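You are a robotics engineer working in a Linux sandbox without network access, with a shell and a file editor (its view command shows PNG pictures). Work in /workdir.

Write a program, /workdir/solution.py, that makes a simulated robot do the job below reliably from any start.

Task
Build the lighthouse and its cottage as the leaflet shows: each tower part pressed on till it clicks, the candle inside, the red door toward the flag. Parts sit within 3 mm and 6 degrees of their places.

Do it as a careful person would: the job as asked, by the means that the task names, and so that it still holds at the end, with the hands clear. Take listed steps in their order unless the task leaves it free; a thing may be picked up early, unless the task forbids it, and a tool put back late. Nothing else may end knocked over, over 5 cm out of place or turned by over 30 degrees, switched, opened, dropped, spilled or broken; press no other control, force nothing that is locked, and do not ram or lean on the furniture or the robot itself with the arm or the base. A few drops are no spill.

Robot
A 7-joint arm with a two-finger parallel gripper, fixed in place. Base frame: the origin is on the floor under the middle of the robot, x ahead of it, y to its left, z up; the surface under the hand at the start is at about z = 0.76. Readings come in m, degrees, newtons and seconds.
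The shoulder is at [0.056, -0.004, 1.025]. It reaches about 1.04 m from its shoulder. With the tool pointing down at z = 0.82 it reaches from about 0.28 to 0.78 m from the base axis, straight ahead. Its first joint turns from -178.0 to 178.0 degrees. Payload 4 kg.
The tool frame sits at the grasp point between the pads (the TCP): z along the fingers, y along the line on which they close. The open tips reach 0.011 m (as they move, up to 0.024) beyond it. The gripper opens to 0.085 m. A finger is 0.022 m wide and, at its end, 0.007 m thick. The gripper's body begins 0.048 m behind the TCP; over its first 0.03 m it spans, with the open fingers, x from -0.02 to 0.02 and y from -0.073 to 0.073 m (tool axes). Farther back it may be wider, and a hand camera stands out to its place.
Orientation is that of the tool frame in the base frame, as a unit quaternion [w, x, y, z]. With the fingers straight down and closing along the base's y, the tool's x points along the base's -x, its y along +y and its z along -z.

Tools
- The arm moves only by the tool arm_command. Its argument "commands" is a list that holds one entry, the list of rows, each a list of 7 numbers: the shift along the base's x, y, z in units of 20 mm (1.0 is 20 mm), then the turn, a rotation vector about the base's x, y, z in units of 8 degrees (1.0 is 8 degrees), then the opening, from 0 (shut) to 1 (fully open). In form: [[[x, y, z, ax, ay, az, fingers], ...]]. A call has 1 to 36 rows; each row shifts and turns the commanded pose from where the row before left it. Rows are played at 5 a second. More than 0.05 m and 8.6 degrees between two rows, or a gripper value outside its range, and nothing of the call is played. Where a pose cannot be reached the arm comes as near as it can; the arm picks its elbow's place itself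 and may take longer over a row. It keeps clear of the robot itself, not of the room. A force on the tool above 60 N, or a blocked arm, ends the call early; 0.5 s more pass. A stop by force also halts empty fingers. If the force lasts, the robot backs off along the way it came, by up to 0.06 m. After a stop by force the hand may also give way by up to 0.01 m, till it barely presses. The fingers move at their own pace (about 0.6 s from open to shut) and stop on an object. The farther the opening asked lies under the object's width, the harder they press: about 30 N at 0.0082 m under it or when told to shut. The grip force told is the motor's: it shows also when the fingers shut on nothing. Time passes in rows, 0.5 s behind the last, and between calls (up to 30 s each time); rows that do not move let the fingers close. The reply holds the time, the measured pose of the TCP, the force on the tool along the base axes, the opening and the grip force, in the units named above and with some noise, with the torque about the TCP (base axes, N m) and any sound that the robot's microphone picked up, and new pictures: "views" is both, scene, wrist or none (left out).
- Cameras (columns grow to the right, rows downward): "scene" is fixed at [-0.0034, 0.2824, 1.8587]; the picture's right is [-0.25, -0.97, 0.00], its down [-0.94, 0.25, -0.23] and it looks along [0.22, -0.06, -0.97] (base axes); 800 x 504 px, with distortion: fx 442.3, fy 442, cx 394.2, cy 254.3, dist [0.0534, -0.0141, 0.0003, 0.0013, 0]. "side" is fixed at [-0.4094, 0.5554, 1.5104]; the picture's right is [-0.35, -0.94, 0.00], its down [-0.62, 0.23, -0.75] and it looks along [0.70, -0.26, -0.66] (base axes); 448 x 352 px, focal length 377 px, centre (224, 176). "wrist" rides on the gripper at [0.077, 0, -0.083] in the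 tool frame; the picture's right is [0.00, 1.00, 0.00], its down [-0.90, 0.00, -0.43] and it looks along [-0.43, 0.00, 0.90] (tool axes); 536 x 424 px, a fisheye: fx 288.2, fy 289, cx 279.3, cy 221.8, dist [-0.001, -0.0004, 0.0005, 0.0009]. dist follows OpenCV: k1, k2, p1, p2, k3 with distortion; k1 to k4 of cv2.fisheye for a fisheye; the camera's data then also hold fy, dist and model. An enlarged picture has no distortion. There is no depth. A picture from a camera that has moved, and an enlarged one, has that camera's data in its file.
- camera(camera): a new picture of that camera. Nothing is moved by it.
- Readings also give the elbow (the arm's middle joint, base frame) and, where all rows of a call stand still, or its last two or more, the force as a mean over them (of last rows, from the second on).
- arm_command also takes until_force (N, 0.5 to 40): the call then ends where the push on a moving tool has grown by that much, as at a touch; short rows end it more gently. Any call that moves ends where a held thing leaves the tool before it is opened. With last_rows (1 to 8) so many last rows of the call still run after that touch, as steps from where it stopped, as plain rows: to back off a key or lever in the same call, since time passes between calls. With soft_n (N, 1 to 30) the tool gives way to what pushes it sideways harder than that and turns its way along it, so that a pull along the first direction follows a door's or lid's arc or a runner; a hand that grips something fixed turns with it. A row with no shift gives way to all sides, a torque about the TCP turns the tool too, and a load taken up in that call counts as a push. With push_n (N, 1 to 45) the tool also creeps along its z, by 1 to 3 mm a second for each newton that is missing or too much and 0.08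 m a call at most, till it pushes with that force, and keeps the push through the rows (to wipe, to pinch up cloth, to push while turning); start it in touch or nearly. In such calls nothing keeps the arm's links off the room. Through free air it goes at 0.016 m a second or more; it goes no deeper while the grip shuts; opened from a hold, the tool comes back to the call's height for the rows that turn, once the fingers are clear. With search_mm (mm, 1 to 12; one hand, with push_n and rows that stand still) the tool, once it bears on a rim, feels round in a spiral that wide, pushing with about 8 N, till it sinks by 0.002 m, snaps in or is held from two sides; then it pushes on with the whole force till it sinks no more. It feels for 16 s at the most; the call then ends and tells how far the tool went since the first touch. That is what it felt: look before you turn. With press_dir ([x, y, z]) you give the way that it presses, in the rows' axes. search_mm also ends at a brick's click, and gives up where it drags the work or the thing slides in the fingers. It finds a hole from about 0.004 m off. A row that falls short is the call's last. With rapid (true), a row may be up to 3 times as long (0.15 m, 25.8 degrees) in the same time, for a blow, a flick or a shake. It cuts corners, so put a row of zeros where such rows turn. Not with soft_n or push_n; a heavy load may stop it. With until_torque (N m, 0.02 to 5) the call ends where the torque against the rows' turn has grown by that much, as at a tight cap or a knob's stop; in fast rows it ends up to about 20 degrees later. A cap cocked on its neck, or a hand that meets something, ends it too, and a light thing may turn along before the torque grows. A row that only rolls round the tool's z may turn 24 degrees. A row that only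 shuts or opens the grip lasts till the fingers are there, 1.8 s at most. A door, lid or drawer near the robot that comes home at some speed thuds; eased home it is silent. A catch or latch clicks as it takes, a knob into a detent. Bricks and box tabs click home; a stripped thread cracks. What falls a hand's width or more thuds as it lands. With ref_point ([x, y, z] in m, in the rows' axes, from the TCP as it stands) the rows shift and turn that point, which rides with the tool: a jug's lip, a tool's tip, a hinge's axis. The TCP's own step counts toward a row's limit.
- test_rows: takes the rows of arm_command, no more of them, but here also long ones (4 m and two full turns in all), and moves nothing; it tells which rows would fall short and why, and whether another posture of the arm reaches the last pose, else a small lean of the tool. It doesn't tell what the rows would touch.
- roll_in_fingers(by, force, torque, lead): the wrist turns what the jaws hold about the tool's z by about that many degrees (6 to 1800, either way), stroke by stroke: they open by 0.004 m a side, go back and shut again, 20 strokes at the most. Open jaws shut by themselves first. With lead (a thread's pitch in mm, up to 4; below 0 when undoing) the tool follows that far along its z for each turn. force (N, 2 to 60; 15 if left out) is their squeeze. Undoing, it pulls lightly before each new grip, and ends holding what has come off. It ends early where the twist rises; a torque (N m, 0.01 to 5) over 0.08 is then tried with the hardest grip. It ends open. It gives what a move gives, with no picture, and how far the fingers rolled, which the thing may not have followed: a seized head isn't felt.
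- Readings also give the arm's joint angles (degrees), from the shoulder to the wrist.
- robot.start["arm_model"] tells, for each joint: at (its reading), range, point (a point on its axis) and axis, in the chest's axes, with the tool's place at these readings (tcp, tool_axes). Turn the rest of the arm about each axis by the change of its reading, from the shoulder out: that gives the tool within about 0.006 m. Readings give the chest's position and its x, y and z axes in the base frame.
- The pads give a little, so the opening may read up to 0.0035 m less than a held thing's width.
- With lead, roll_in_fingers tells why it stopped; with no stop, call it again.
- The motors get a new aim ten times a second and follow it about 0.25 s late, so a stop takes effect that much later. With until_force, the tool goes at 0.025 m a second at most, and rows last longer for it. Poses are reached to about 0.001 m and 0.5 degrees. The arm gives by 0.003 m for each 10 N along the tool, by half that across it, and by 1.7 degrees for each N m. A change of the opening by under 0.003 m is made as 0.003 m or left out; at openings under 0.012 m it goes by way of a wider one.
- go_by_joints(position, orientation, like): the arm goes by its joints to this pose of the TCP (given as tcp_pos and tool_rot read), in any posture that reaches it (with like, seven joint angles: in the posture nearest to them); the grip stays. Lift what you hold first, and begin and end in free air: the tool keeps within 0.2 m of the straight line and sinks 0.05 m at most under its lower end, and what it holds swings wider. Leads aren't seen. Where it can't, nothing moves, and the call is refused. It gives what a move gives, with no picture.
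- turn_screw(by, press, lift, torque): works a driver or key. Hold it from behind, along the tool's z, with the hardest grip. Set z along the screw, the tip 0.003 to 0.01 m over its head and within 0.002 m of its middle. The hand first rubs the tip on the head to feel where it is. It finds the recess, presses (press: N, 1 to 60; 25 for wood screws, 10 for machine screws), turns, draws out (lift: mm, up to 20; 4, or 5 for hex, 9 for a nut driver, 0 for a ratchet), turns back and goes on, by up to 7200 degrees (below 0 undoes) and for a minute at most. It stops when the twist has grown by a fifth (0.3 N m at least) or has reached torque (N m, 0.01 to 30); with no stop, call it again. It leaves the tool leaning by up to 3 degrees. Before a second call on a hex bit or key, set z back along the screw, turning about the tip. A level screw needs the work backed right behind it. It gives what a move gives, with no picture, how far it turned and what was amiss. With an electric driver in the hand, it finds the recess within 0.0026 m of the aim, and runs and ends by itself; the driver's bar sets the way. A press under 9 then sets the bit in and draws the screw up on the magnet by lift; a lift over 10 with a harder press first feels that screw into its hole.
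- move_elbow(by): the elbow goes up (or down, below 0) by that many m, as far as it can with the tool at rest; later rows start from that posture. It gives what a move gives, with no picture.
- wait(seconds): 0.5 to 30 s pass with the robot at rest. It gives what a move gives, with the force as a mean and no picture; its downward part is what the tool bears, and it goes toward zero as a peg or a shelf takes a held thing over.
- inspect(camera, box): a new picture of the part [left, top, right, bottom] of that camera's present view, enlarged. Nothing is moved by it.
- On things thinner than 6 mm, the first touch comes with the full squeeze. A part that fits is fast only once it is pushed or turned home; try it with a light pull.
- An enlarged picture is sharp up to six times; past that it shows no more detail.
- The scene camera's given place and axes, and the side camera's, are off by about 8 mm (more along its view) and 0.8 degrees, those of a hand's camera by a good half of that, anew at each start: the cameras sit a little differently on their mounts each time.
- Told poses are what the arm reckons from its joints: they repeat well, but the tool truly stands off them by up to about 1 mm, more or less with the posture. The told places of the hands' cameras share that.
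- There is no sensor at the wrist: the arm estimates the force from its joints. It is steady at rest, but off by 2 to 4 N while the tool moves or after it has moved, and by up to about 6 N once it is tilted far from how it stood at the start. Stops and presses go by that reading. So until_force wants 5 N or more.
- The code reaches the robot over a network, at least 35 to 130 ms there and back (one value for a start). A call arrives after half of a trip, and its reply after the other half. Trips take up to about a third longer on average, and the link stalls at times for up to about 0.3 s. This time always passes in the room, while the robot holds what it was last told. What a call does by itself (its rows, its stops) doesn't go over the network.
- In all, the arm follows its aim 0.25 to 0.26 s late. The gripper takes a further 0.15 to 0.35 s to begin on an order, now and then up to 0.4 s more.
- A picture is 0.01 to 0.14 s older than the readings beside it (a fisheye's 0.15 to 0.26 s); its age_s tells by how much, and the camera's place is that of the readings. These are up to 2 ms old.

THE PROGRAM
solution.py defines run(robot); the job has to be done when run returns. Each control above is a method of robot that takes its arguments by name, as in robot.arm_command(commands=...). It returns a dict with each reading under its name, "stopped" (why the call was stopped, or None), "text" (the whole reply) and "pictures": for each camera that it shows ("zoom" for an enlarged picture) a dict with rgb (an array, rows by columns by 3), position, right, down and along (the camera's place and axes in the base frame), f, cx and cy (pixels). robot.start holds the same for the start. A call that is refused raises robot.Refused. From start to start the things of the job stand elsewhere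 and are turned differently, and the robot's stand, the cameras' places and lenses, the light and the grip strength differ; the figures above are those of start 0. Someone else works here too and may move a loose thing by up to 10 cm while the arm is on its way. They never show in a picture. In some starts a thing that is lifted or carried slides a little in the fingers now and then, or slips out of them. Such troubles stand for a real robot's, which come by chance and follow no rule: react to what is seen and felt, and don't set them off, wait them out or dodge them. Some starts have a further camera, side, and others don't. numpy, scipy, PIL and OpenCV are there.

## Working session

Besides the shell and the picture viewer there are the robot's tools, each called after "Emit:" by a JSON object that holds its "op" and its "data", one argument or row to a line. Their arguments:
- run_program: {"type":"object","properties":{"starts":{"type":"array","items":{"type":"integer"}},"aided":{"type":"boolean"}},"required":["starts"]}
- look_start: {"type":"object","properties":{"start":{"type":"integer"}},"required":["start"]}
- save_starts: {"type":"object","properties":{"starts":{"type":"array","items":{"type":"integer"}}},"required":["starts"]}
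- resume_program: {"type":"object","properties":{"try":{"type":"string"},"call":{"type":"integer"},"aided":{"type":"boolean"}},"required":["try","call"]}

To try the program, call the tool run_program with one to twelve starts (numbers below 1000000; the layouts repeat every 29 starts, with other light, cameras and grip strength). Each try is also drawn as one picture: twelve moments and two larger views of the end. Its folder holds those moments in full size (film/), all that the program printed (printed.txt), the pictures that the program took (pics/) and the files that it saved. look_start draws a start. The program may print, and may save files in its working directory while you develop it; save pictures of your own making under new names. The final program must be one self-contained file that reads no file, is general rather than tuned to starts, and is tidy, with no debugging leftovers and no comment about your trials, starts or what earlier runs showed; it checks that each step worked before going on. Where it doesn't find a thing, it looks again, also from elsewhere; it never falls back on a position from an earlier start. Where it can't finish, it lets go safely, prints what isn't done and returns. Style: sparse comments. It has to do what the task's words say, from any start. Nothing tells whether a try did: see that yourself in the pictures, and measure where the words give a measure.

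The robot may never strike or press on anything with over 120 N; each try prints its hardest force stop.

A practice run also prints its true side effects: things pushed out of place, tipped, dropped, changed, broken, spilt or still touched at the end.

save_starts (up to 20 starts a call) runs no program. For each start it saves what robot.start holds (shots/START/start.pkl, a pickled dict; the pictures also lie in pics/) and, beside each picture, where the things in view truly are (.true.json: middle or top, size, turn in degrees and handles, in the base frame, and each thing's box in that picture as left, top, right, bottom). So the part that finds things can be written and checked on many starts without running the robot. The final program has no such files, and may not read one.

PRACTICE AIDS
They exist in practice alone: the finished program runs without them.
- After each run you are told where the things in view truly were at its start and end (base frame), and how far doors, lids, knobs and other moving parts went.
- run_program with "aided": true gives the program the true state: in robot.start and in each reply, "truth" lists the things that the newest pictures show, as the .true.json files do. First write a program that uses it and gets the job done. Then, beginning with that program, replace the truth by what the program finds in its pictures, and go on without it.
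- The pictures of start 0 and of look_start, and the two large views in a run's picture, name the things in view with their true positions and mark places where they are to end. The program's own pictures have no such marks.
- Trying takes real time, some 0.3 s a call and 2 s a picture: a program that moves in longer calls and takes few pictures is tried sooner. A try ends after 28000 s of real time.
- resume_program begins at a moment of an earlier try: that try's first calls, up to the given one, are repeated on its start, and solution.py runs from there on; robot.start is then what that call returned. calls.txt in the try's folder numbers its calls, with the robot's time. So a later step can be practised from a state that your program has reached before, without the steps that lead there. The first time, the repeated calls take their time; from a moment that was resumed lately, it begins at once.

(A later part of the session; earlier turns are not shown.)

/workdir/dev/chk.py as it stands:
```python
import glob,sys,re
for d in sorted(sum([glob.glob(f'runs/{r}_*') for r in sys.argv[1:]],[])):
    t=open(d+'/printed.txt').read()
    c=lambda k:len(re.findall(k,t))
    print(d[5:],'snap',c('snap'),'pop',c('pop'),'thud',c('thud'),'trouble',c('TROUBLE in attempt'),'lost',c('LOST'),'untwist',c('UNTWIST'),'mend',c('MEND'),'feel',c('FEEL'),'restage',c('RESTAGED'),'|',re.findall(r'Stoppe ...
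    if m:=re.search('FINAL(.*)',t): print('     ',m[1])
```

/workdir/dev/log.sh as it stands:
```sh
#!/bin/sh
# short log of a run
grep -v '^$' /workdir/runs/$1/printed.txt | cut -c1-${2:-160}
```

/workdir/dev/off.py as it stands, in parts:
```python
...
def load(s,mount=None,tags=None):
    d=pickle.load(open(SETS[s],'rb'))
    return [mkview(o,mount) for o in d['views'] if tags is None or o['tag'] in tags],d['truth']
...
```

Emit:
{"op": "run_program", "data": {
  "starts": [750,755,756,758,759,761,762,766,769,771,774,777],
  "aided": true
}}

```text
start 750: the program ran to its end; ended at 1349 s after 886 calls; force stops 0; side effects: none; picture: runs/042_start750/film.png
truly, at the start (base frame, m): rocky island middle [0.365, 0.413, 0.78], turned -138.0 degrees; battery candle middle [0.518, 0.373, 0.772], turned 43.0 degrees; white cottage middle [0.625, 0.302, 0.787], turned 145.0 degrees; blue cottage roof middle [0.63, 0.112, 0.782], turned 16.0 degrees; yellow flag pole middle [0.703, 0.151, 0.77], turned 54.0 degrees; large white storey middle [0.206, 0.605, 0.788], turned 121.0 degrees; large red storey middle [-0.006, 0.706, 0.786], turned 40.0 degrees; small white storey middle [0.126, 0.743, 0.788], turned -44.0 degrees; small red storey middle [0.109, 0.546, 0.788], turned 119.0 degrees; blue gallery middle [0.139, 0.647, 0.781], turned -44.0 degrees; clear lantern middle [0.446, 0.279, 0.786], turned 32.0 degrees; red dome middle [0.473, 0.167, 0.788], turned -102.0 degrees; cottage board middle [0.585, 0.212, 0.775], turned -46.0 degrees
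truly, at the end (base frame, m): rocky island middle [0.366, 0.413, 0.78], turned -138.0 degrees; battery candle middle [0.41, 0.436, 0.957], turned 43.0 degrees; white cottage middle [0.333, 0.376, 0.808], turned -138.0 degrees; blue cottage roof middle [0.333, 0.376, 0.833], turned 42.0 degrees; yellow flag pole middle [0.308, 0.428, 0.822], turned -138.0 degrees; large white storey middle [0.409, 0.436, 0.814], turned 132.0 degrees; large red storey middle [0.409, 0.436, 0.846], turned -41.0 degrees; small white storey middle [0.409, 0.436, 0.878], turned -49.0 degrees; small red storey middle [0.409, 0.436, 0.91], turned 86.0 degrees; blue gallery middle [0.409, 0.436, 0.935], turned -53.0 degrees; clear lantern middle [0.409, 0.436, 0.96], turned 118.0 degrees; red dome middle [0.409, 0.436, 0.99], turned -158.0 degrees; cottage board middle [0.585, 0.212, 0.775], turned -46.0 degrees; lighthouse leaflet middle [0.558, 0.601, 0.893], turned -45.0 degrees; tower board middle [0.139, 0.647, 0.764], turned -44.0 degrees

start 755: the program ran to its end; ended at 1301 s after 852 calls; force stops 0; side effects: none; picture: runs/042_start755/film.png
truly, at the start (base frame, m): rocky island middle [0.479, 0.396, 0.78], turned -37.0 degrees; battery candle middle [0.66, 0.108, 0.785], turned 155.0 degrees; white cottage middle [0.689, 0.198, 0.787], turned -149.0 degrees; blue cottage roof middle [0.724, 0.036, 0.782], turned 50.0 degrees; yellow flag pole middle [0.791, 0.105, 0.77], turned 72.0 degrees; large white storey middle [0.351, 0.623, 0.788], turned -43.0 degrees; large red storey middle [0.198, 0.643, 0.788], turned 170.0 degrees; small white storey middle [0.161, 0.722, 0.788], turned -149.0 degrees; small red storey middle [0.298, 0.467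, 0.787], turned -80.0 degrees; blue gallery middle [0.175, 0.529, 0.779], turned -133.0 degrees; clear lantern middle [0.717, 0.287, 0.788], turned 13.0 degrees; red dome middle [0.587, 0.12, 0.788], turned -135.0 degrees; tower board middle [0.255, 0.631, 0.764], turned -43.0 degrees
truly, at the end (base frame, m): rocky island middle [0.479, 0.396, 0.78], turned -37.0 degrees; battery candle middle [0.448, 0.435, 0.957], turned -180.0 degrees; white cottage middle [0.521, 0.372, 0.808], turned -37.0 degrees; blue cottage roof middle [0.521, 0.372, 0.833], turned 143.0 degrees; yellow flag pole middle [0.475, 0.337, 0.822], turned -34.0 degrees; large white storey middle [0.448, 0.435, 0.814], turned -37.0 degrees; large red storey middle [0.448, 0.435, 0.846], turned -140.0 degrees; small white storey middle [0.448, 0.435, 0.878], turned 144.0 degrees; small red storey middle [0.448, 0.435, 0.91], turned 108.0 degrees; blue gallery middle [0.448, 0.435, 0.935], turned -140.0 degrees; clear lantern middle [0.448, 0.435, 0.96], turned 36.0 degrees; red dome middle [0.448, 0.435, 0.99], turned -81.0 degrees; lighthouse leaflet middle [0.664, 0.566, 0.893], turned -45.0 degrees; cottage board middle [0.691, 0.175, 0.775], turned -45.0 degrees; tower board middle [0.255, 0.631, 0.764], turned -43.0 degrees

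start 756: the program ran to its end; ended at 2063 s after 1309 calls; force stops 0; side effects: none; picture: runs/042_start756/film.png
truly, at the start (base frame, m): rocky island middle [0.373, 0.472, 0.78], turned -45.0 degrees; battery candle middle [0.425, 0.252, 0.785], turned -173.0 degrees; white cottage middle [0.556, 0.271, 0.787], turned 146.0 degrees; blue cottage roof middle [0.64, 0.078, 0.779], turned 42.0 degrees; yellow flag pole middle [0.663, 0.16, 0.773], turned -138.0 degrees; large white storey middle [0.229, 0.631, 0.788], turned -50.0 degrees; large red storey middle [0.167, 0.532, 0.788], turned -135.0 degrees; small white storey middle [0.101, 0.723, 0.788], turned -102.0 degrees; small red storey middle [0.095, 0.591, 0.788], turned -149.0 degrees; blue gallery middle [0.135, 0.65, 0.781], turned -50.0 degrees; clear lantern middle [0.562, 0.372, 0.788], turned -72.0 degrees; red dome middle [0.666, 0.236, 0.788], turned -53.0 degrees; cottage board middle [0.578, 0.221, 0.775], turned -47.0 degrees; lighthouse leaflet middle [0.558, 0.601, 0.893], turned -45.0 degrees
truly, at the end (base frame, m): rocky island middle [0.374, 0.474, 0.78], turned -45.0 degrees; battery candle middle [0.348, 0.516, 0.957], turned -141.0 degrees; white cottage middle [0.412, 0.443, 0.808], turned -45.0 degrees; blue cottage roof middle [0.412, 0.443, 0.833], turned 135.0 degrees; yellow flag pole middle [0.36, 0.415, 0.822], turned -47.0 degrees; large white storey middle [0.348, 0.516, 0.813], turned -46.0 degrees; large red storey middle [0.348, 0.517, 0.845], turned -119.0 degrees; small white storey middle [0.348, 0.516, 0.878], turned -135.0 degrees; small red storey middle [0.348, 0.516, 0.91], turned -62.0 degrees; blue gallery middle [0.348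, 0.516, 0.935], turned 35.0 degrees; clear lantern middle [0.348, 0.516, 0.959], turned 88.0 degrees; red dome middle [0.348, 0.517, 0.989], turned 38.0 degrees; lighthouse leaflet middle [0.558, 0.601, 0.893], turned -45.0 degrees; cottage board middle [0.578, 0.221, 0.775], turned -47.0 degrees; tower board middle [0.135, 0.65, 0.764], turned -50.0 degrees

start 758: the program ran to its end; ended at 1438 s after 983 calls; force stops 0; side effects: none; picture: runs/042_start758/film.png
truly, at the start (base frame, m): rocky island middle [0.468, 0.393, 0.78], turned -23.0 degrees; battery candle middle [0.647, 0.204, 0.785], turned 131.0 degrees; white cottage middle [0.774, 0.146, 0.787], turned 75.0 degrees; blue cottage roof middle [0.693, 0.043, 0.782], turned -88.0 degrees; yellow flag pole middle [0.615, 0.17, 0.773], turned -149.0 degrees; large white storey middle [0.328, 0.567, 0.788], turned 77.0 degrees; large red storey middle [0.073, 0.64, 0.786], turned 87.0 degrees; small white storey middle [0.207, 0.751, 0.788], turned -131.0 degrees; small red storey middle [0.242, 0.464, 0.788], turned 7.0 degrees; blue gallery middle [0.245, 0.626, 0.781], turned -47.0 degrees; clear lantern middle [0.7, 0.24, 0.788], turned 52.0 degrees; red dome middle [0.607, 0.074, 0.786], turned -142.0 degrees
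truly, at the end (base frame, m): rocky island middle [0.468, 0.393, 0.78], turned -23.0 degrees; battery candle middle [0.429, 0.423, 0.957], turned 133.0 degrees; white cottage middle [0.516, 0.38, 0.808], turned -23.0 degrees; blue cottage roof middle [0.515, 0.38, 0.833], turned -23.0 degrees; yellow flag pole middle [0.479, 0.335, 0.822], turned -21.0 degrees; large white storey middle [0.429, 0.423, 0.814], turned -112.0 degrees; large red storey middle [0.429, 0.423, 0.846], turned 109.0 degrees; small white storey middle [0.429, 0.423, 0.878], turned 156.0 degrees; small red storey middle [0.429, 0.423, 0.91], turned -90.0 degrees; blue gallery middle [0.429, 0.423, 0.935], turned -85.0 degrees; clear lantern middle [0.429, 0.423, 0.96], turned 173.0 degrees; red dome middle [0.429, 0.423, 0.99], turned -100.0 degrees; lighthouse leaflet middle [0.664, 0.566, 0.893], turned -45.0 degrees; cottage board middle [0.707, 0.156, 0.775], turned -49.0 degrees; tower board middle [0.245, 0.626, 0.764], turned -47.0 degrees

start 759: the program ran to its end; ended at 1312 s after 853 calls; force stops 0; side effects: none; picture: runs/042_start759/film.png
truly, at the start (base frame, m): rocky island middle [0.422, 0.428, 0.78], turned -44.0 degrees; battery candle middle [0.6, 0.164, 0.785], turned -63.0 degrees; white cottage middle [0.703, 0.277, 0.787], turned -128.0 degrees; blue cottage roof middle [0.717, 0.111, 0.782], turned -49.0 degrees; yellow flag pole middle [0.689, 0.339, 0.772], turned 149.0 degrees; large white storey middle [0.181, 0.583, 0.788], turned 116.0 degrees; large red storey middle [0.129, 0.712, 0.788], turned 91.0 degrees; small white storey middle [0.088, 0.636, 0.788], turned 130.0 degrees; small red storey middle [0.3, 0.545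, 0.786], turned 59.0 degrees; blue gallery middle [0.217, 0.667, 0.781], turned -44.0 degrees; clear lantern middle [0.594, 0.308, 0.788], turned -80.0 degrees; red dome middle [0.638, 0.047, 0.786], turned -40.0 degrees; cottage board middle [0.67, 0.194, 0.775], turned -42.0 degrees; lighthouse leaflet middle [0.629, 0.601, 0.893], turned -45.0 degrees
truly, at the end (base frame, m): rocky island middle [0.422, 0.429, 0.78], turned -45.0 degrees; battery candle middle [0.396, 0.471, 0.957], turned -32.0 degrees; white cottage middle [0.46, 0.399, 0.808], turned -45.0 degrees; blue cottage roof middle [0.46, 0.399, 0.833], turned -45.0 degrees; yellow flag pole middle [0.41, 0.37, 0.822], turned -45.0 degrees; large white storey middle [0.396, 0.471, 0.813], turned 136.0 degrees; large red storey middle [0.396, 0.471, 0.846], turned 62.0 degrees; small white storey middle [0.396, 0.471, 0.878], turned 134.0 degrees; small red storey middle [0.396, 0.471, 0.91], turned 174.0 degrees; blue gallery middle [0.396, 0.471, 0.935], turned -73.0 degrees; clear lantern middle [0.396, 0.471, 0.959], turned -63.0 degrees; red dome middle [0.396, 0.471, 0.99], turned -40.0 degrees; lighthouse leaflet middle [0.629, 0.601, 0.893], turned -45.0 degrees; cottage board middle [0.67, 0.194, 0.775], turned -42.0 degrees; tower board middle [0.217, 0.667, 0.764], turned -44.0 degrees

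start 761: the program ran to its end; ended at 1676 s after 855 calls; force stops 0; side effects: none; picture: runs/042_start761/film.png
truly, at the start (base frame, m): rocky island middle [0.526, 0.365, 0.78], turned -44.0 degrees; battery candle middle [0.769, 0.211, 0.785], turned -67.0 degrees; white cottage middle [0.742, 0.155, 0.787], turned -65.0 degrees; blue cottage roof middle [0.73, 0.024, 0.782], turned -136.0 degrees; yellow flag pole middle [0.575, 0.141, 0.77], turned -69.0 degrees; large white storey middle [0.423, 0.532, 0.787], turned -128.0 degrees; large red storey middle [0.121, 0.629, 0.786], turned -57.0 degrees; small white storey middle [0.234, 0.679, 0.788], turned 90.0 degrees; small red storey middle [0.201, 0.532, 0.788], turned -173.0 degrees; blue gallery middle [0.324, 0.455, 0.781], turned 35.0 degrees; clear lantern middle [0.699, 0.254, 0.788], turned -91.0 degrees; red dome middle [0.661, 0.065, 0.788], turned -53.0 degrees; cottage board middle [0.734, 0.134, 0.775], turned -47.0 degrees
truly, at the end (base frame, m): rocky island middle [0.526, 0.365, 0.78], turned -44.0 degrees; battery candle middle [0.5, 0.408, 0.957], turned -41.0 degrees; white cottage middle [0.565, 0.336, 0.808], turned -45.0 degrees; blue cottage roof middle [0.565, 0.336, 0.833], turned -45.0 degrees; yellow flag pole middle [0.51, 0.305, 0.824], turned -56.0 degrees; large white storey middle [0.5, 0.408, 0.814], turned -48.0 degrees; large red storey middle [0.5, 0.408, 0.846], turned -147.0 degrees; small white storey middle [0.5, 0.408, 0.878], turned 46.0 degrees; small red storey middle [0.5, 0.408, 0.91], turned 158.0 degrees; blue gallery middle [0.5, 0.408, 0.935], turned 21.0 degrees; clear lantern middle [0.531, 0.323, 0.844], turned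 -54.0 degrees; red dome middle [0.661, 0.065, 0.788], turned -53.0 degrees; cottage board middle [0.734, 0.134, 0.775], turned -47.0 degrees; side plate middle [1.004, -0.184, 0.77], turned -45.0 degrees

start 762: the program ran to its end; ended at 1343 s after 788 calls; force stops 0; side effects: none; picture: runs/042_start762/film.png
truly, at the start (base frame, m): rocky island middle [0.369, 0.513, 0.78], turned -47.0 degrees; battery candle middle [0.613, 0.242, 0.785], turned -54.0 degrees; white cottage middle [0.553, 0.432, 0.787], turned -65.0 degrees; blue cottage roof middle [0.643, 0.165, 0.781], turned -104.0 degrees; yellow flag pole middle [0.629, 0.362, 0.77], turned 92.0 degrees; large white storey middle [0.26, 0.709, 0.788], turned -43.0 degrees; large red storey middle [0.016, 0.717, 0.788], turned -66.0 degrees; small white storey middle [0.161, 0.783, 0.788], turned 101.0 degrees; small red storey middle [0.208, 0.612, 0.788], turned 124.0 degrees; blue gallery middle [0.116, 0.656, 0.781], turned 122.0 degrees; clear lantern middle [0.533, 0.314, 0.788], turned 36.0 degrees; red dome middle [0.502, 0.206, 0.788], turned 1.0 degrees; cottage board middle [0.561, 0.283, 0.775], turned -49.0 degrees; lighthouse leaflet middle [0.558, 0.672, 0.893], turned -45.0 degrees
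truly, at the end (base frame, m): rocky island middle [0.369, 0.513, 0.78], turned -47.0 degrees; battery candle middle [0.613, 0.242, 0.785], turned -54.0 degrees; white cottage middle [0.407, 0.481, 0.808], turned -48.0 degrees; blue cottage roof middle [0.426, 0.305, 0.779], turned -150.0 degrees; yellow flag pole middle [0.354, 0.455, 0.822], turned -46.0 degrees; large white storey middle [0.26, 0.709, 0.788], turned -43.0 degrees; large red storey middle [0.016, 0.717, 0.788], turned -66.0 degrees; small white storey middle [0.161, 0.783, 0.788], turned 101.0 degrees; small red storey middle [0.208, 0.612, 0.788], turned 124.0 degrees; blue gallery middle [0.116, 0.656, 0.781], turned 122.0 degrees; clear lantern middle [0.533, 0.314, 0.788], turned 35.0 degrees; red dome middle [0.501, 0.199, 0.788], turned 2.0 degrees; cottage board middle [0.562, 0.283, 0.775], turned -49.0 degrees; striped menu card middle [0.835, 0.335, 0.799], turned -76.0 degrees; lighthouse leaflet middle [0.558, 0.672, 0.893], turned -45.0 degrees

start 766: the program ran to its end; ended at 1281 s after 824 calls; force stops 0; side effects: none; picture: runs/042_start766/film.png
truly, at the start (base frame, m): rocky island middle [0.492, 0.431, 0.78], turned -42.0 degrees; battery candle middle [0.673, 0.165, 0.785], turned -44.0 degrees; white cottage middle [0.721, 0.07, 0.787], turned 126.0 degrees; blue cottage roof middle [0.586, 0.138, 0.782], turned 89.0 degrees; yellow flag pole middle [0.66, 0.198, 0.773], turned -104.0 degrees; large white storey middle [0.248, 0.635, 0.788], turned 147.0 degrees; large red storey middle [0.182, 0.534, 0.788], turned 35.0 degrees; small white storey middle [0.218, 0.721, 0.788], turned 38.0 degrees; small red storey middle [0.272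, 0.483, 0.788], turned 53.0 degrees; blue gallery middle [0.098, 0.622, 0.781], turned 44.0 degrees; clear lantern middle [0.671, 0.309, 0.788], turned 42.0 degrees; red dome middle [0.589, 0.261, 0.786], turned 133.0 degrees; tower board middle [0.257, 0.611, 0.764], turned -50.0 degrees; lighthouse leaflet middle [0.664, 0.565, 0.893], turned -45.0 degrees
truly, at the end (base frame, m): rocky island middle [0.492, 0.432, 0.78], turned -43.0 degrees; battery candle middle [0.464, 0.473, 0.957], turned 16.0 degrees; white cottage middle [0.532, 0.403, 0.808], turned -43.0 degrees; blue cottage roof middle [0.532, 0.404, 0.833], turned 137.0 degrees; yellow flag pole middle [0.482, 0.373, 0.822], turned -43.0 degrees; large white storey middle [0.464, 0.473, 0.814], turned -131.0 degrees; large red storey middle [0.464, 0.473, 0.846], turned 9.0 degrees; small white storey middle [0.464, 0.473, 0.878], turned 48.0 degrees; small red storey middle [0.464, 0.473, 0.91], turned 40.0 degrees; blue gallery middle [0.464, 0.473, 0.935], turned 34.0 degrees; clear lantern middle [0.464, 0.473, 0.959], turned 61.0 degrees; red dome middle [0.464, 0.473, 0.99], turned -147.0 degrees; lighthouse leaflet middle [0.664, 0.565, 0.893], turned -45.0 degrees; cottage board middle [0.698, 0.164, 0.775], turned -45.0 degrees; tower board middle [0.257, 0.611, 0.764], turned -50.0 degrees

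start 769: the program ran to its end; ended at 691 s after 458 calls; force stops 0; side effects: light storey on the floor; picture: runs/042_start769/film.png
truly, at the start (base frame, m): rocky island middle [0.463, 0.439, 0.78], turned -38.0 degrees; battery candle middle [0.667, 0.255, 0.785], turned 140.0 degrees; white cottage middle [0.719, 0.09, 0.787], turned -37.0 degrees; blue cottage roof middle [0.758, 0.15, 0.782], turned 117.0 degrees; yellow flag pole middle [0.785, 0.232, 0.773], turned -22.0 degrees; large white storey middle [0.366, 0.617, 0.788], turned -101.0 degrees; large red storey middle [0.131, 0.715, 0.788], turned 77.0 degrees; small white storey middle [0.191, 0.577, 0.786], turned -87.0 degrees; small red storey middle [0.257, 0.523, 0.786], turned -111.0 degrees; blue gallery middle [0.259, 0.662, 0.781], turned -79.0 degrees; clear lantern middle [0.624, 0.296, 0.788], turned -150.0 degrees; red dome middle [0.631, 0.149, 0.788], turned -8.0 degrees; tower board middle [0.259, 0.694, 0.764], turned -42.0 degrees
truly, at the end (base frame, m): rocky island middle [0.463, 0.439, 0.78], turned -38.0 degrees; battery candle middle [0.667, 0.255, 0.785], turned 140.0 degrees; white cottage middle [0.505, 0.413, 0.808], turned -38.0 degrees; blue cottage roof middle [0.505, 0.413, 0.833], turned 142.0 degrees; yellow flag pole middle [0.458, 0.38, 0.822], turned -35.0 degrees; large white storey middle [0.433, 0.478, 0.814], turned -129.0 degrees; large red storey middle [0.433, 0.478, 0.846], turned 55.0 degrees; small white storey middle [0.433, 0.478, 0.878], turned -128.0 degrees; small red storey middle [0.255, -0.055, 0.022], turned -7.0 degrees; blue gallery middle [0.259, 0.662, 0.781], turned -79.0 degrees; clear lantern middle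 [0.624, 0.296, 0.788], turned -150.0 degrees; red dome middle [0.631, 0.149, 0.788], turned -8.0 degrees; side plate middle [0.969, -0.077, 0.77], turned -45.0 degrees; cottage board middle [0.687, 0.232, 0.775], turned -46.0 degrees

start 771: the program ran to its end; ended at 1176 s after 759 calls; force stops 0; side effects: none; picture: runs/042_start771/film.png
truly, at the start (base frame, m): rocky island middle [0.424, 0.445, 0.78], turned -128.0 degrees; battery candle middle [0.703, 0.327, 0.785], turned 72.0 degrees; white cottage middle [0.628, 0.245, 0.787], turned -134.0 degrees; blue cottage roof middle [0.582, 0.1, 0.78], turned 110.0 degrees; yellow flag pole middle [0.716, 0.147, 0.772], turned -62.0 degrees; large white storey middle [0.284, 0.67, 0.788], turned -44.0 degrees; large red storey middle [0.04, 0.667, 0.788], turned 141.0 degrees; small white storey middle [0.145, 0.571, 0.788], turned 64.0 degrees; small red storey middle [0.252, 0.611, 0.788], turned 135.0 degrees; blue gallery middle [0.188, 0.678, 0.781], turned -44.0 degrees; clear lantern middle [0.508, 0.307, 0.788], turned 26.0 degrees; red dome middle [0.515, 0.162, 0.785], turned 119.0 degrees
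truly, at the end (base frame, m): rocky island middle [0.424, 0.445, 0.78], turned -128.0 degrees; battery candle middle [0.463, 0.476, 0.957], turned 79.0 degrees; white cottage middle [0.399, 0.403, 0.808], turned -128.0 degrees; blue cottage roof middle [0.399, 0.403, 0.833], turned 52.0 degrees; yellow flag pole middle [0.365, 0.45, 0.822], turned -126.0 degrees; large white storey middle [0.464, 0.476, 0.814], turned -39.0 degrees; large red storey middle [0.464, 0.476, 0.846], turned 104.0 degrees; small white storey middle [0.464, 0.476, 0.878], turned 52.0 degrees; small red storey middle [0.464, 0.476, 0.91], turned 112.0 degrees; blue gallery middle [0.464, 0.476, 0.935], turned -156.0 degrees; clear lantern middle [0.464, 0.476, 0.96], turned 43.0 degrees; red dome middle [0.464, 0.476, 0.99], turned 159.0 degrees; cottage board middle [0.62, 0.246, 0.775], turned -45.0 degrees; lighthouse leaflet middle [0.594, 0.636, 0.893], turned -45.0 degrees; tower board middle [0.188, 0.678, 0.764], turned -44.0 degrees

start 774: the program ran to its end; ended at 1222 s after 788 calls; force stops 0; side effects: light dome on the floor; picture: runs/042_start774/film.png
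truly, at the start (base frame, m): rocky island middle [0.477, 0.385, 0.78], turned -45.0 degrees; battery candle middle [0.613, 0.181, 0.785], turned -175.0 degrees; white cottage middle [0.661, 0.142, 0.787], turned 58.0 degrees; blue cottage roof middle [0.767, 0.095, 0.782], turned -165.0 degrees; yellow flag pole middle [0.632, 0.053, 0.77], turned -65.0 degrees; large white storey middle [0.326, 0.529, 0.788], turned 145.0 degrees; large red storey middle [0.184, 0.588, 0.788], turned -67.0 degrees; small white storey middle [0.194, 0.718, 0.788], turned -137.0 degrees; small red storey middle [0.219, 0.482, 0.788], turned 127.0 degrees; blue gallery middle [0.237, 0.651, 0.781], turned -131.0 degrees; clear lantern middle [0.576, 0.237, 0.788], turned 55.0 degrees; red dome middle [0.68, 0.277, 0.788], turned -141.0 degrees; tower board middle [0.234, 0.624, 0.764], turned -43.0 degrees
truly, at the end (base frame, m): rocky island middle [0.477, 0.385, 0.78], turned -45.0 degrees; battery candle middle [0.452, 0.428, 0.957], turned -148.0 degrees; white cottage middle [0.516, 0.355, 0.808], turned -45.0 degrees; blue cottage roof middle [0.516, 0.355, 0.833], turned -46.0 degrees; yellow flag pole middle [0.465, 0.327, 0.822], turned -45.0 degrees; large white storey middle [0.452, 0.428, 0.814], turned 45.0 degrees; large red storey middle [0.452, 0.428, 0.846], turned -97.0 degrees; small white storey middle [0.452, 0.428, 0.878], turned -134.0 degrees; small red storey middle [0.452, 0.428, 0.91], turned 125.0 degrees; blue gallery middle [0.452, 0.428, 0.935], turned -159.0 degrees; clear lantern middle [0.452, 0.428, 0.96], turned 87.0 degrees; red dome middle [0.1, 0.484, 0.015], turned 41.0 degrees; side plate middle [0.969, -0.148, 0.77], turned -45.0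 degrees; cottage board middle [0.687, 0.17, 0.775], turned -43.0 degrees; wrapped lifebuoy biscuit middle [1.047, 0.147, 0.831], turned -74.0 degrees

start 777: the program ran to its end; ended at 945 s after 611 calls; force stops 0; side effects: none; picture: runs/042_start777/film.png
truly, at the start (base frame, m): rocky island middle [0.446, 0.349, 0.78], turned 42.0 degrees; battery candle middle [0.542, 0.209, 0.785], turned 2.0 degrees; white cottage middle [0.71, 0.141, 0.787], turned -120.0 degrees; blue cottage roof middle [0.671, -0.039, 0.782], turned 87.0 degrees; yellow flag pole middle [0.803, 0.126, 0.773], turned 168.0 degrees; large white storey middle [0.305, 0.574, 0.788], turned -45.0 degrees; large red storey middle [0.115, 0.545, 0.788], turned -65.0 degrees; small white storey middle [0.297, 0.465, 0.786], turned 122.0 degrees; small red storey middle [0.21, 0.397, 0.784], turned -83.0 degrees; blue gallery middle [0.211, 0.616, 0.781], turned 101.0 degrees; clear lantern middle [0.699, 0.231, 0.788], turned -55.0 degrees; red dome middle [0.655, 0.085, 0.788], turned 52.0 degrees
truly, at the end (base frame, m): rocky island middle [0.446, 0.349, 0.78], turned 42.0 degrees; battery candle middle [0.542, 0.209, 0.785], turned 2.0 degrees; white cottage middle [0.478, 0.387, 0.808], turned 42.0 degrees; blue cottage roof middle [0.477, 0.387, 0.833], turned 42.0 degrees; yellow flag pole middle [0.504, 0.334, 0.822], turned 41.0 degrees; large white storey middle [0.402, 0.326, 0.814], turned 132.0 degrees; large red storey middle [0.402, 0.326, 0.846], turned -97.0 degrees; small white storey middle [0.402, 0.326, 0.878], turned 42.0 degrees; small red storey middle [0.169, 0.089, 0.068], turned 53.0 degrees; blue gallery middle [0.211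, 0.616, 0.781], turned 101.0 degrees; clear lantern middle [0.699, 0.231, 0.788], turned -55.0 degrees; red dome middle [0.655, 0.085, 0.788], turned 52.0 degrees; side plate middle [0.933, -0.184, 0.77], turned -45.0 degrees; cottage board middle [0.656, 0.136, 0.775], turned -45.0 degrees; wrapped lifebuoy biscuit middle [1.012, 0.112, 0.831], turned -74.0 degrees
```

```bash
cd /workdir; python3 dev/chk.py 042 | grep -v "  cot" | cut -c1-170; for s in 769 774 777 761 762; do echo $s; dev/log.sh 042_start$s 150 | grep DROPP | tail -1; done; grep -h DROPPING runs/042*/printed.txt | wc -l;  grep -h DROPPING runs/042*/printed.txt | sed 's/.*\[//; s/\]//' | awk '{printf "%d ", $3-769}'; echo; dev/log.sh 042_start762 170 | grep -v -E "grasp change|  creep|eased|UNTWIST|took gap|lined up" | awk '/== roof/{f=1} f' | head -70
```

```text
042_start750 snap 7 pop 0 thud 2 trouble 4 lost 4 untwist 7 mend 0 feel 0 restage 5 | []
042_start755 snap 7 pop 0 thud 3 trouble 4 lost 5 untwist 7 mend 0 feel 0 restage 5 | []
042_start756 snap 5 pop 0 thud 5 trouble 6 lost 6 untwist 14 mend 20 feel 2 restage 2 | ['In place, but not heard to click: the lantern.', 'In place, but not heard to cli
042_start758 snap 7 pop 0 thud 5 trouble 9 lost 9 untwist 7 mend 0 feel 0 restage 2 | []
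042_start759 snap 9 pop 2 thud 3 trouble 3 lost 3 untwist 4 mend 2 feel 1 restage 3 | []
042_start761 snap 5 pop 0 thud 2 trouble 4 lost 30 untwist 11 mend 0 feel 2 restage 0 | ['Stopped, the lantern: it is nowhere in sight.', 'Not in place: the lantern.', 'N
042_start762 snap 0 pop 0 thud 1 trouble 2 lost 2 untwist 13 mend 0 feel 0 restage 20 | ['Stopped, the roof: the arm was stopped on its way.', 'Not in place: the roof.', 
042_start766 snap 10 pop 3 thud 3 trouble 4 lost 4 untwist 5 mend 1 feel 2 restage 2 | []
042_start769 snap 3 pop 0 thud 4 trouble 3 lost 2 untwist 3 mend 0 feel 1 restage 1 | ['Stopped, the small red storey: it is nowhere in sight.', 'Not in place: the small 
042_start771 snap 7 pop 0 thud 4 trouble 4 lost 4 untwist 6 mend 0 feel 0 restage 0 | []
042_start774 snap 6 pop 0 thud 4 trouble 6 lost 5 untwist 6 mend 0 feel 0 restage 2 | ['Stopped, the dome: it is nowhere in sight.', 'Not in place: the dome.']
042_start777 snap 3 pop 0 thud 1 trouble 5 lost 4 untwist 11 mend 0 feel 0 restage 3 | ['Stopped, the small red storey: it is nowhere in sight.', 'Not in place: the small
769
 358  558 DROPPING small red storey 6 9 [361.9 464.  932.1]
774
 688 1087 DROPPING dome 10 13 [ 464.8  372.4 1013.2]
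777
 509  802 DROPPING small red storey 7 9 [343.3 307.1 929.3]
761
 585  880 DROPPING lantern 8 12 [534.4 334.  995. ]
762
 227  399 DROPPING roof 6 14 [527.9 283.3 912.5]
46
65 85 187 243 52 103 165 245 142 126 126 165 184 205 86 67 141 63 27 145 204 225 244 113 125 161 126 226 66 143 144 125 185 54 163 127 183 202 241 70 124 163 244 65 88 160 
 206  362 == roof
 214  381  confirm roof True d[-0.   1.7 -0.9] tilt 12.2/13 yaw 76/-104.0 0.53
 214  381  to_seat w60 pitch 0 tip [0. 0. 3.] | tilt 12 roll -28 op 78 c0.00 | tilt 0 roll -7 op 78 c0.00 | 0.73 0.1s
 223  393  reach d[-0.3  1.6 -0.5] tilt 12.2/13 yaw 75/-104.0 tool err [ 0.2 -0.8 -0.4] F [-1.5  0.7  0.7] q [ 10.  59.  -0.  59. -11.  68. -19.]
 227  399 DROPPING roof 6 14 [527.9 283.3 912.5]
 228  400    stop: None heard: thud F [-1.7, -1.4, 0.1] gap 0.0679
 229  402 TROUBLE in travel : the arm was stopped on its way
 229  402 TROUBLE in attempt : the arm was stopped on its way
 233  408 == roof
 236  411  island True [ 0.4  0.2 -0.8] -0.6 0.69
 242  419  LOST roof
 242  419  confirm roof False NO POSE 
 248  426  scan [529.5 280.8 769.2] ['roof']
 254  438  confirm roof True d[-0.3  1.3 -0. ] tilt 143.1/142 yaw 12/13.0 0.39
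 254  438  to_seat NONE 0.0s
 254  438  to_board w60 pitch 120 tip [-0. -5. 13.] | tilt 23 roll 77 op 78 c0.00 | tilt 30 roll -93 op 78 c0.00 | 2.21 0.1s
 266  461  reach d[-0.4  1.5 -0. ] tilt 142.9/142 yaw 13/13.0 tool err [-0.2 -0.5  0.5] F [-1.5 -0.7  0.4] q [ -2.  46. -24. 102. -10.  34.  95.]
 280  484  RESTAGED roof
 280  484 == roof
 286  496  confirm roof True d[-0.2  1.3  0.1] tilt 142.5/142 yaw -149/-148.0 0.40
 286  496  to_seat NONE 0.0s
 286  496  to_board w60 pitch 120 tip [-0. -5. 13.] | tilt 23 roll 86 op 78 c0.12 | tilt 30 roll 87 op 78 c0.05 | 2.35 0.2s
 294  512  reach d[-0.2  1.3  0.2] tilt 142.4/142 yaw -149/-148.0 tool err [-0.3 -0.3  0.3] F [0.6 1.2 1.9] q [48. 46. -8. 93. 33. 55. 44.]
 308  532  RESTAGED roof
 308  532 == roof
 314  541  confirm roof True d[ 0.2  1.4 -0.1] tilt 142.6/142 yaw -151/-151.0 0.40
 314  541  to_seat NONE 0.0s
 314  541  to_board w60 pitch 120 tip [-0. -5. 13.] | tilt 23 roll -98 op 78 c0.08 | tilt 30 roll -93 op 78 c0.00 | 2.40 0.1s
 321  554  reach d[ 0.   1.4 -0.1] tilt 142.6/142 yaw -151/-151.0 tool err [ 0.3 -0.1 -0.2] F [0.1 2.  1.3] q [  72.   50.   32.   93.   -4.   51. -108.]
 334  572  RESTAGED roof
 334  572 == roof
 340  585  confirm roof True d[ 0.1  1.8 -0. ] tilt 142.5/142 yaw -149/-149.0 0.39
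 340  585  to_seat NONE 0.0s
 340  585  to_board w60 pitch 120 tip [-0. -5. 13.] | tilt 23 roll -94 op 78 c0.06 | tilt 30 roll -93 op 78 c0.00 | 2.35 0.1s
 347  597  reach d[-0.2  1.8  0. ] tilt 142.6/142 yaw -149/-149.0 tool err [-0.8 -0.5  0.1] F [-1.6  1.8  2.1] q [  69.   48.   27.   94.    2.   48. -110.]
 360  616  RESTAGED roof
 360  616 == roof
 366  628  confirm roof True d[-0.3  1.7  0.1] tilt 142.6/142 yaw -149/-148.0 0.42
 366  628  to_seat NONE 0.0s
 366  628  to_board w60 pitch 120 tip [-0. -5. 13.] | tilt 23 roll 86 op 78 c0.02 | tilt 30 roll 87 op 78 c0.05 | 2.25 0.1s
 372  642  reach d[-0.3  1.6  0.4] tilt 142.1/142 yaw -149/-148.0 tool err [ 0.1 -0.4  0.2] F [-0.8  1.   1.8] q [ 40.  48. -22.  93.  43.  60.  37.]
 386  662  RESTAGED roof
 386  662 == roof
 394  677  confirm roof True d[-0.1  1.7  0.2] tilt 142.7/142 yaw -153/-153.0 0.40
 394  677  to_seat NONE 0.0s
 394  677  to_board w60 pitch 120 tip [-0. -5. 13.] | tilt 23 roll -99 op 78 c0.09 | tilt 30 roll -93 op 78 c0.00 | 2.44 0.1s
 401  689  reach d[-0.1  1.8  0.1] tilt 142.7/142 yaw -153/-153.0 tool err [ 0.  -0.4 -0.7] F [-0.8  1.9  1.8] q [  65.   48.   20.   92.    7.   52. -118.]
 415  710  RESTAGED roof
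 415  710 == roof
 421  721  confirm roof True d[-0.6  1.9  0.4] tilt 142.5/142 yaw -148/-148.0 0.38
 421  721  to_seat NONE 0.0s
 421  721  to_board w60 pitch 120 tip [-0. -6. 14.] | tilt 22 roll 86 op 78 c0.00 | tilt 30 roll 87 op 78 c0.05 | 2.22 0.1s
 431  742  reach d[-0.6  1.8  0.8] tilt 141.6/142 yaw -148/-148.0 tool err [0.1 0.2 0.2] F [-0.6  1.3  2.9] q [ 45.  47. -12.  93.  35.  56.  44.]
 445  762  RESTAGED roof
 445  762 == roof
 453  778  confirm roof True d[-0.8  2.   0.2] tilt 142.5/142 yaw -147/-147.0 0.41
 453  778  to_seat NONE 0.0s
 453  778  to_board w60 pitch 120 tip [-0. -6. 14.] | tilt 23 roll 87 op 78 c0.00 | tilt 30 roll 87 op 78 c0.05 | 2.22 0.1s
 460  792  reach d[-0.8  2.   0.6] tilt 141.6/142 yaw -147/-147.0 tool err [0.1 0.3 0.5] F [ 0.6  1.6 -0.4] q [ 38.  48. -25.  94.  46.  60.  36.]
 474  812  RESTAGED roof
 474  812 == roof
 482  827  confirm roof True d[-0.3  1.5 -0.1] tilt 142.5/142 yaw -148/-147.0 0.39
 482  827  to_seat NONE 0.0s
 482  827  to_board w60 pitch 120 tip [-0. -5. 13.] | tilt 23 roll 86 op 78 c0.00 | tilt 30 roll 87 op 78 c0.05 | 2.24 0.1s
 488  839  reach d[-0.3  1.3  0.3] tilt 141.7/142 yaw -147/-147.0 tool err [0.  0.1 0.2] F [-0.1  1.6  1.1] q [ 38.  49. -26.  93.  45.  61.  36.]
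 502  859  RESTAGED roof
 502  859 == roof
 510  874  confirm roof True d[-0.6  1.1  0.2] tilt 142.6/142 yaw -151/-151.0 0.39
 510  874  to_seat NONE 0.0s
 510  874  to_board w60 pitch 120 tip [-0. -6. 14.] | tilt 23 roll -97 op 78 c0.07 | tilt 30 roll -93 op 78 c0.00 | 2.37 0.1s
```

```bash
cd /workdir; dev/log.sh 042_start756 170 | grep -E "==|heard|HEARD|press|DROP|MEND|push|slid|TROUBLE" | awk '/== gallery/{f=1} f' | head -64; dev/log.sh 042_start756 170 | grep -E "heard: [a-z]|HEARD"
```

```text
 583  878 == gallery
 601  905 DROPPING gallery 8 11 [282.6 513.  953.3]
 602  907    stop: None heard: thud F [-0.8, -1.7, 0.3] gap 0.0663
 603  909 TROUBLE in travel : the arm was stopped on its way
 603  909 TROUBLE in attempt : the arm was stopped on its way
 607  914 == gallery
 651  976    stop: None heard: snap F [-0.7, -1.2, 2.3] gap 0.058
 652  977  slid True [0.5 0.2 0.2] F [-1.4 -1.1  2.9]
 655  981 == gallery
 661  989  pressing tilt 0 roll 0 c0.00
 670 1003    push 20 [-0.   0.1  1.2] -> [ 0.3 -0.3  1.1] 0.4 F [-3.3 -0.6 19.5] gap 22.4
 672 1006  press True 5
 672 1006 == candle
 700 1042  slid True [0.1 0.9 0.7] F [-1.  -1.1  6.1]
 703 1046 == candle
 709 1054 == lantern
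 728 1083 DROPPING lantern 7 12 [420.7 432.8 974.2]
 729 1084    stop: None heard: thud F [-0.4, -1.2, 0.6] gap 0.0488
 730 1086 TROUBLE in travel : the arm was stopped on its way
 730 1086 TROUBLE in attempt : the arm was stopped on its way
 734 1092 == lantern
 777 1159  slid True [-0.2 -0.1 -0.9] F [-0.8 -1.2  3.8]
 780 1163 == lantern
 786 1171  pressing tilt 0 roll 0 c0.00
 793 1184    push 20 [ 0.2  0.8 -0.3] -> [ 0.7  0.5 -1.2] 0.2 F [-1.  -1.5 18.2] gap 32.9
 794 1186    push 25 [ 0.7  0.5 -1.2] -> [ 0.5  0.7 -1.1] 0.4 F [-1.2 -2.2 24.9] gap 31.9
 795 1187    push 30 [ 0.5  0.7 -1.1] -> [ 0.4  0.5 -1.4] 0.4 F [-0.8 -1.8 29.3] gap 32.9
 796 1189    push 35 [ 0.4  0.5 -1.4] -> [-0.1  0.3 -1.4] 0.5 F [ 0.2 -1.8 33.7] gap 33.3
 797 1190    push 40 [-0.1  0.3 -1.4] -> [ 0.4  0.3 -1.5] 0.3 F [ 0.3 -1.3 37.7] gap 33.6
 798 1192    stop: row 5: the held thing left the tool heard: None F [-0.3, -1.0, 2.7] gap 0.0412
 799 1193  press False 5
 799 1193 == lantern
 805 1201  pressing tilt 0 roll 0 c0.00
 813 1214    push 20 [ 0.2  0.4 -0.3] -> [-0.  -0.9 -0.6] 0.4 F [-1.9 -0.7 18.1] gap 31.5
 814 1216    push 25 [-0.  -0.9 -0.6] -> [-0.4 -0.8 -0.7] 0.5 F [-1.4 -1.1 23.5] gap 31.9
 815 1217    push 30 [-0.4 -0.8 -0.7] -> [ 0.2 -0.2 -0.7] 0.4 F [-2.6 -1.5 27. ] gap 31.9
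 816 1218    push 35 [ 0.2 -0.2 -0.7] -> [-0.2 -0.1 -0.8] 0.5 F [-2.2 -1.3 32.4] gap 32.5
 817 1220    push 40 [-0.2 -0.1 -0.8] -> [ 0.2  0.2 -0.7] 0.4 F [-2.5 -3.5 36.4] gap 31.5
 818 1222    stop: row 4: the held thing left the tool heard: None F [-0.9, -0.1, 1.1] gap 0.0312
 822 1227  MEND large white storey
 822 1227  pressing tilt 72 roll -27 c0.65
 828 1244    push 20 [ 0.1 -0.3  0.2] -> [ 0.1 -0.4  0.1] 0.7 F [-3.5 -0.7 15.4] gap 56.8
 829 1245    push 25 [ 0.1 -0.4  0.1] -> [ 0.2 -0.1 -1.1] 0.5 F [-4.5 -2.6 19.8] gap 56.8
 830 1246    push 30 [ 0.2 -0.1 -1.1] -> [ 0.2 -0.2 -2.7] 0.7 F [-4.3 -1.8 23.6] gap 56.8
 838 1264  MEND large red storey
 838 1264  pressing tilt 72 roll -42 c0.06
 846 1279    push 20 [-0.5 -0.1  0.1] -> [-0.5 -0.2 -0.2] 0.5 F [-2.4  2.5 18.1] gap 52.8
 847 1280    push 25 [-0.5 -0.2 -0.2] -> [-0.4 -0.3 -1.7] 0.6 F [-3.   2.2 21.4] gap 52.8
 848 1282    push 30 [-0.4 -0.3 -1.7] -> [-0.6 -0.3 -5.5] 0.7 F [-2.9  1.5 20.5] gap 52.8
 854 1292  MEND small white storey
 854 1292  pressing tilt 72 roll -42 c0.07
 863 1308    push 20 [0.3 0.1 0.6] -> [ 0.4 -0.1  0.5] 0.5 F [-3.9 -0.5 18.5] gap 48.8
 864 1309    push 25 [ 0.4 -0.1  0.5] -> [ 0.4 -0.   0.5] 0.4 F [-4.9 -1.1 23.2] gap 48.8
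 865 1310    push 30 [ 0.4 -0.   0.5] -> [ 0.5 -0.1  0.5] 0.5 F [-4.6  0.8 28.3] gap 48.8
 871 1319  MEND small red storey
 871 1319  pressing tilt 72 roll -42 c0.14
 877 1332    push 20 [ 0.4 -0.5 -0.2] -> [ 0.5 -0.9 -0.3] 0.6 F [-5.2 -0.4 18.6] gap 44.8
 878 1334    push 25 [ 0.5 -0.9 -0.3] -> [ 0.5 -0.7 -0.4] 0.7 F [-4.8 -1.1 23. ] gap 44.8
 879 1335    push 30 [ 0.5 -0.7 -0.4] -> [ 0.6 -0.8 -2.1] 0.5 F [-4.3  1.  25.4] gap 45.2
 885 1345  MEND gallery
 885 1345  pressing tilt 62 roll 19 c0.15
 894 1361    push 20 [ 0.1 -0.6 -0.1] -> [ 0.3 -0.8 -0.3] 0.8 F [-4.5 -3.2 16.6] gap 57.6
 895 1362    push 25 [ 0.3 -0.8 -0.3] -> [ 0.5 -0.7 -0.3] 0.8 F [-3.9 -3.4 20.7] gap 57.6
 896 1364    push 30 [ 0.5 -0.7 -0.3] -> [ 0.4 -0.8 -0.4] 0.9 F [-3.6 -3.  24.8] gap 57.6
 187  309    stop: None heard: thud F [-1.1, -0.3, -0.1] gap 0.068
 287  451    stop: None heard: snap F [-2.8, -4.3, 24.0] gap 0.0
 309  487    stop: None heard: thud F [-0.8, -1.2, 0.1] gap 0.0608
 373  573    stop: None heard: snap F [-0.6, 1.9, 20.1] gap 0.0
 465  699    stop: None heard: snap F [0.7, 0.6, 21.3] gap 0.0
 488  737    stop: None heard: thud F [-1.7, -1.7, 0.4] gap 0.0532
 581  876    stop: None heard: snap F [-0.6, -2.2, 22.8] gap 0.0
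 602  907    stop: None heard: thud F [-0.8, -1.7, 0.3] gap 0.0663
 651  976    stop: None heard: snap F [-0.7, -1.2, 2.3] gap 0.058
 729 1084    stop: None heard: thud F [-0.4, -1.2, 0.6] gap 0.0488
```

```bash
cd /workdir; python3 dev/chk.py 042 | grep -A1 -E "756|750|755|758|759|766|771" | grep "  cot" | cut -c1-190; dev/log.sh 042_start756 170 | grep -E "confirm lantern|confirm dome|reach" | tail -9; grep -h "confirm lantern" runs/0*/printed.txt | sed 's/.*tilt [0-9.]*\///; s/ .*//' | sort -n | uniq -c | tr '\n' ';'; python3 - <<'E'
import pickle
L=pickle.load(open('runs/042_start756/log.pkl','rb'))['log']
print([(o['n'],o['who'][-4:-1]) for o in L if 708<o['n']<790])
E
```

```text
       cot 2/-0/0/0 fla 1/-1/0/0 roo 2/0/0/0 lws 2/0/0/0 lrs 2/0/0/0 sws 2/0/0/-1 srs 2/0/0/0 gal 2/1/0/0 can 1/0/0/0 lan 2/1/0/0 dom 2/-0/0/0
       cot 1/-0/0/0 fla 1/-1/0/3 roo 1/0/0/0 lws 1/0/0/0 lrs 1/0/0/0 sws 1/0/0/1 srs 1/0/0/0 gal 1/1/0/0 can 1/0/0/0 lan 1/1/0/0 dom 1/-0/0/0
       cot 2/-0/0/0 fla 2/-1/0/-2 roo 2/0/0/0 lws 2/-1/0/-1 lrs 1/-1/0/0 sws 2/0/0/0 srs 2/0/0/0 gal 2/1/0/0 can 2/0/0/0 lan 2/-0/180/0 dom 1/-1/0/0
       cot 1/-0/0/0 fla 1/-1/0/2 roo 1/0/0/0 lws 2/0/0/1 lrs 2/0/0/0 sws 2/0/0/-1 srs 2/0/0/0 gal 2/1/0/0 can 2/0/0/0 lan 2/1/0/0 dom 2/-0/0/0
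       cot 1/-0/0/0 fla 2/-1/0/0 roo 1/0/0/0 lws 2/-1/0/1 lrs 2/0/0/0 sws 2/0/0/-1 srs 2/0/0/0 gal 2/1/0/0 can 2/0/0/0 lan 2/-0/0/0 dom 2/-0/0/0
       cot 1/-0/0/0 fla 1/-1/0/0 roo 0/0/0/0 lws 2/0/0/2 lrs 2/0/0/0 sws 2/0/0/1 srs 2/0/0/0 gal 2/1/0/0 can 2/0/0/0 lan 2/-0/0/0 dom 2/-0/0/0
       cot 1/-0/0/0 fla 1/-1/0/2 roo 1/0/0/0 lws 0/0/0/-1 lrs 0/0/0/0 sws 0/0/0/0 srs 0/0/0/0 gal 0/1/0/0 can 1/0/0/0 lan 0/1/0/0 dom 0/-0/0/0
 786 1171  confirm lantern True d[-0.5  1.3  0.6] tilt 0.3/180 yaw 60/84.0 0.58 seat [0.4 0.4 0.3 0. ]
 805 1201  confirm lantern True d[-0.5  1.3  0.5] tilt 0.1/180 yaw -46/84.0 0.59 seat [0.2 0.6 0.1 0. ]
 907 1386  confirm lantern True d[-0.9  0.7  0.5] tilt 0.5/180 yaw -45/84.0 0.57 seat [0.2 0.5 0.5 0. ]
1013 1572  confirm dome True d[-0.2  2.1 -0.8] tilt 0.0/0 yaw -0/-53.0 0.61
1019 1581  reach d[-0.4  2.  -0.5] tilt 0.1/0 yaw -0/-53.0 tool err [-0.  -0.4 -0.1] F [-1.9  0.1  0.3] q [ 26.  60.  11.  55. -11.  66. -45.]
1042 1612  confirm dome True d[-0.8  0.8 -0.1] tilt 0.1/0 yaw 89/36.0 0.61 seat [0.9 0.2 0.1 0. ]
1064 1644  confirm dome True d[-1.2  1.   0.4] tilt 0.0/0 yaw 89/36.0 0.64 seat [ 0.9 -0.2  0.   0. ]
1166 1828  confirm dome True d[-1.3  1.1  0.7] tilt 0.1/0 yaw 89/37.0 0.60 seat [ 0.5 -0.5  0.1  0. ]
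1290 2034  reach d[-0.3  1.6  0.7] tilt 0.1/0 yaw -58/-58.0 tool err [-0.  -0.8  0.2] F [-2.2 -0.4  0. ] q [  54.   36.   -2.   86.    2.   57. -100.]
     54 ;    169 0;      4 14;      2 15;      4 19;      5 23;      1 24;      8 25;      1 90;      4 180;[(709, ['confirm', 'views_of', 'look']), (712, ['confirm', 'views_of', 'look']), (715, ['confirm', 'views_of', 'look']), (718, ['g', 'reach_for', 'look']), (737, ['locate', 'views_of', 'look']), (740, ['confirm', 'views_of', 'look']), (743, ['confirm', 'views_of', 'look']), (746, ['scan', 'views_of', 'look']), (749, ['scan', 'views_of', 'look']), (752, ['confirm', 'views_of', 'look']), (755, ['confirm', 'views_of', 'look']), (760, ['g', 'reach_for', 'look']), (769, ['g', 'line_up', 'look']), (770, ['line_up', 'look_at_load', 'look']), (773, ['line_up', 'look_at_load', 'look']), (783, ['confirm', 'views_of', 'look']), (786, ['confirm', 'views_of', 'look'])]
```

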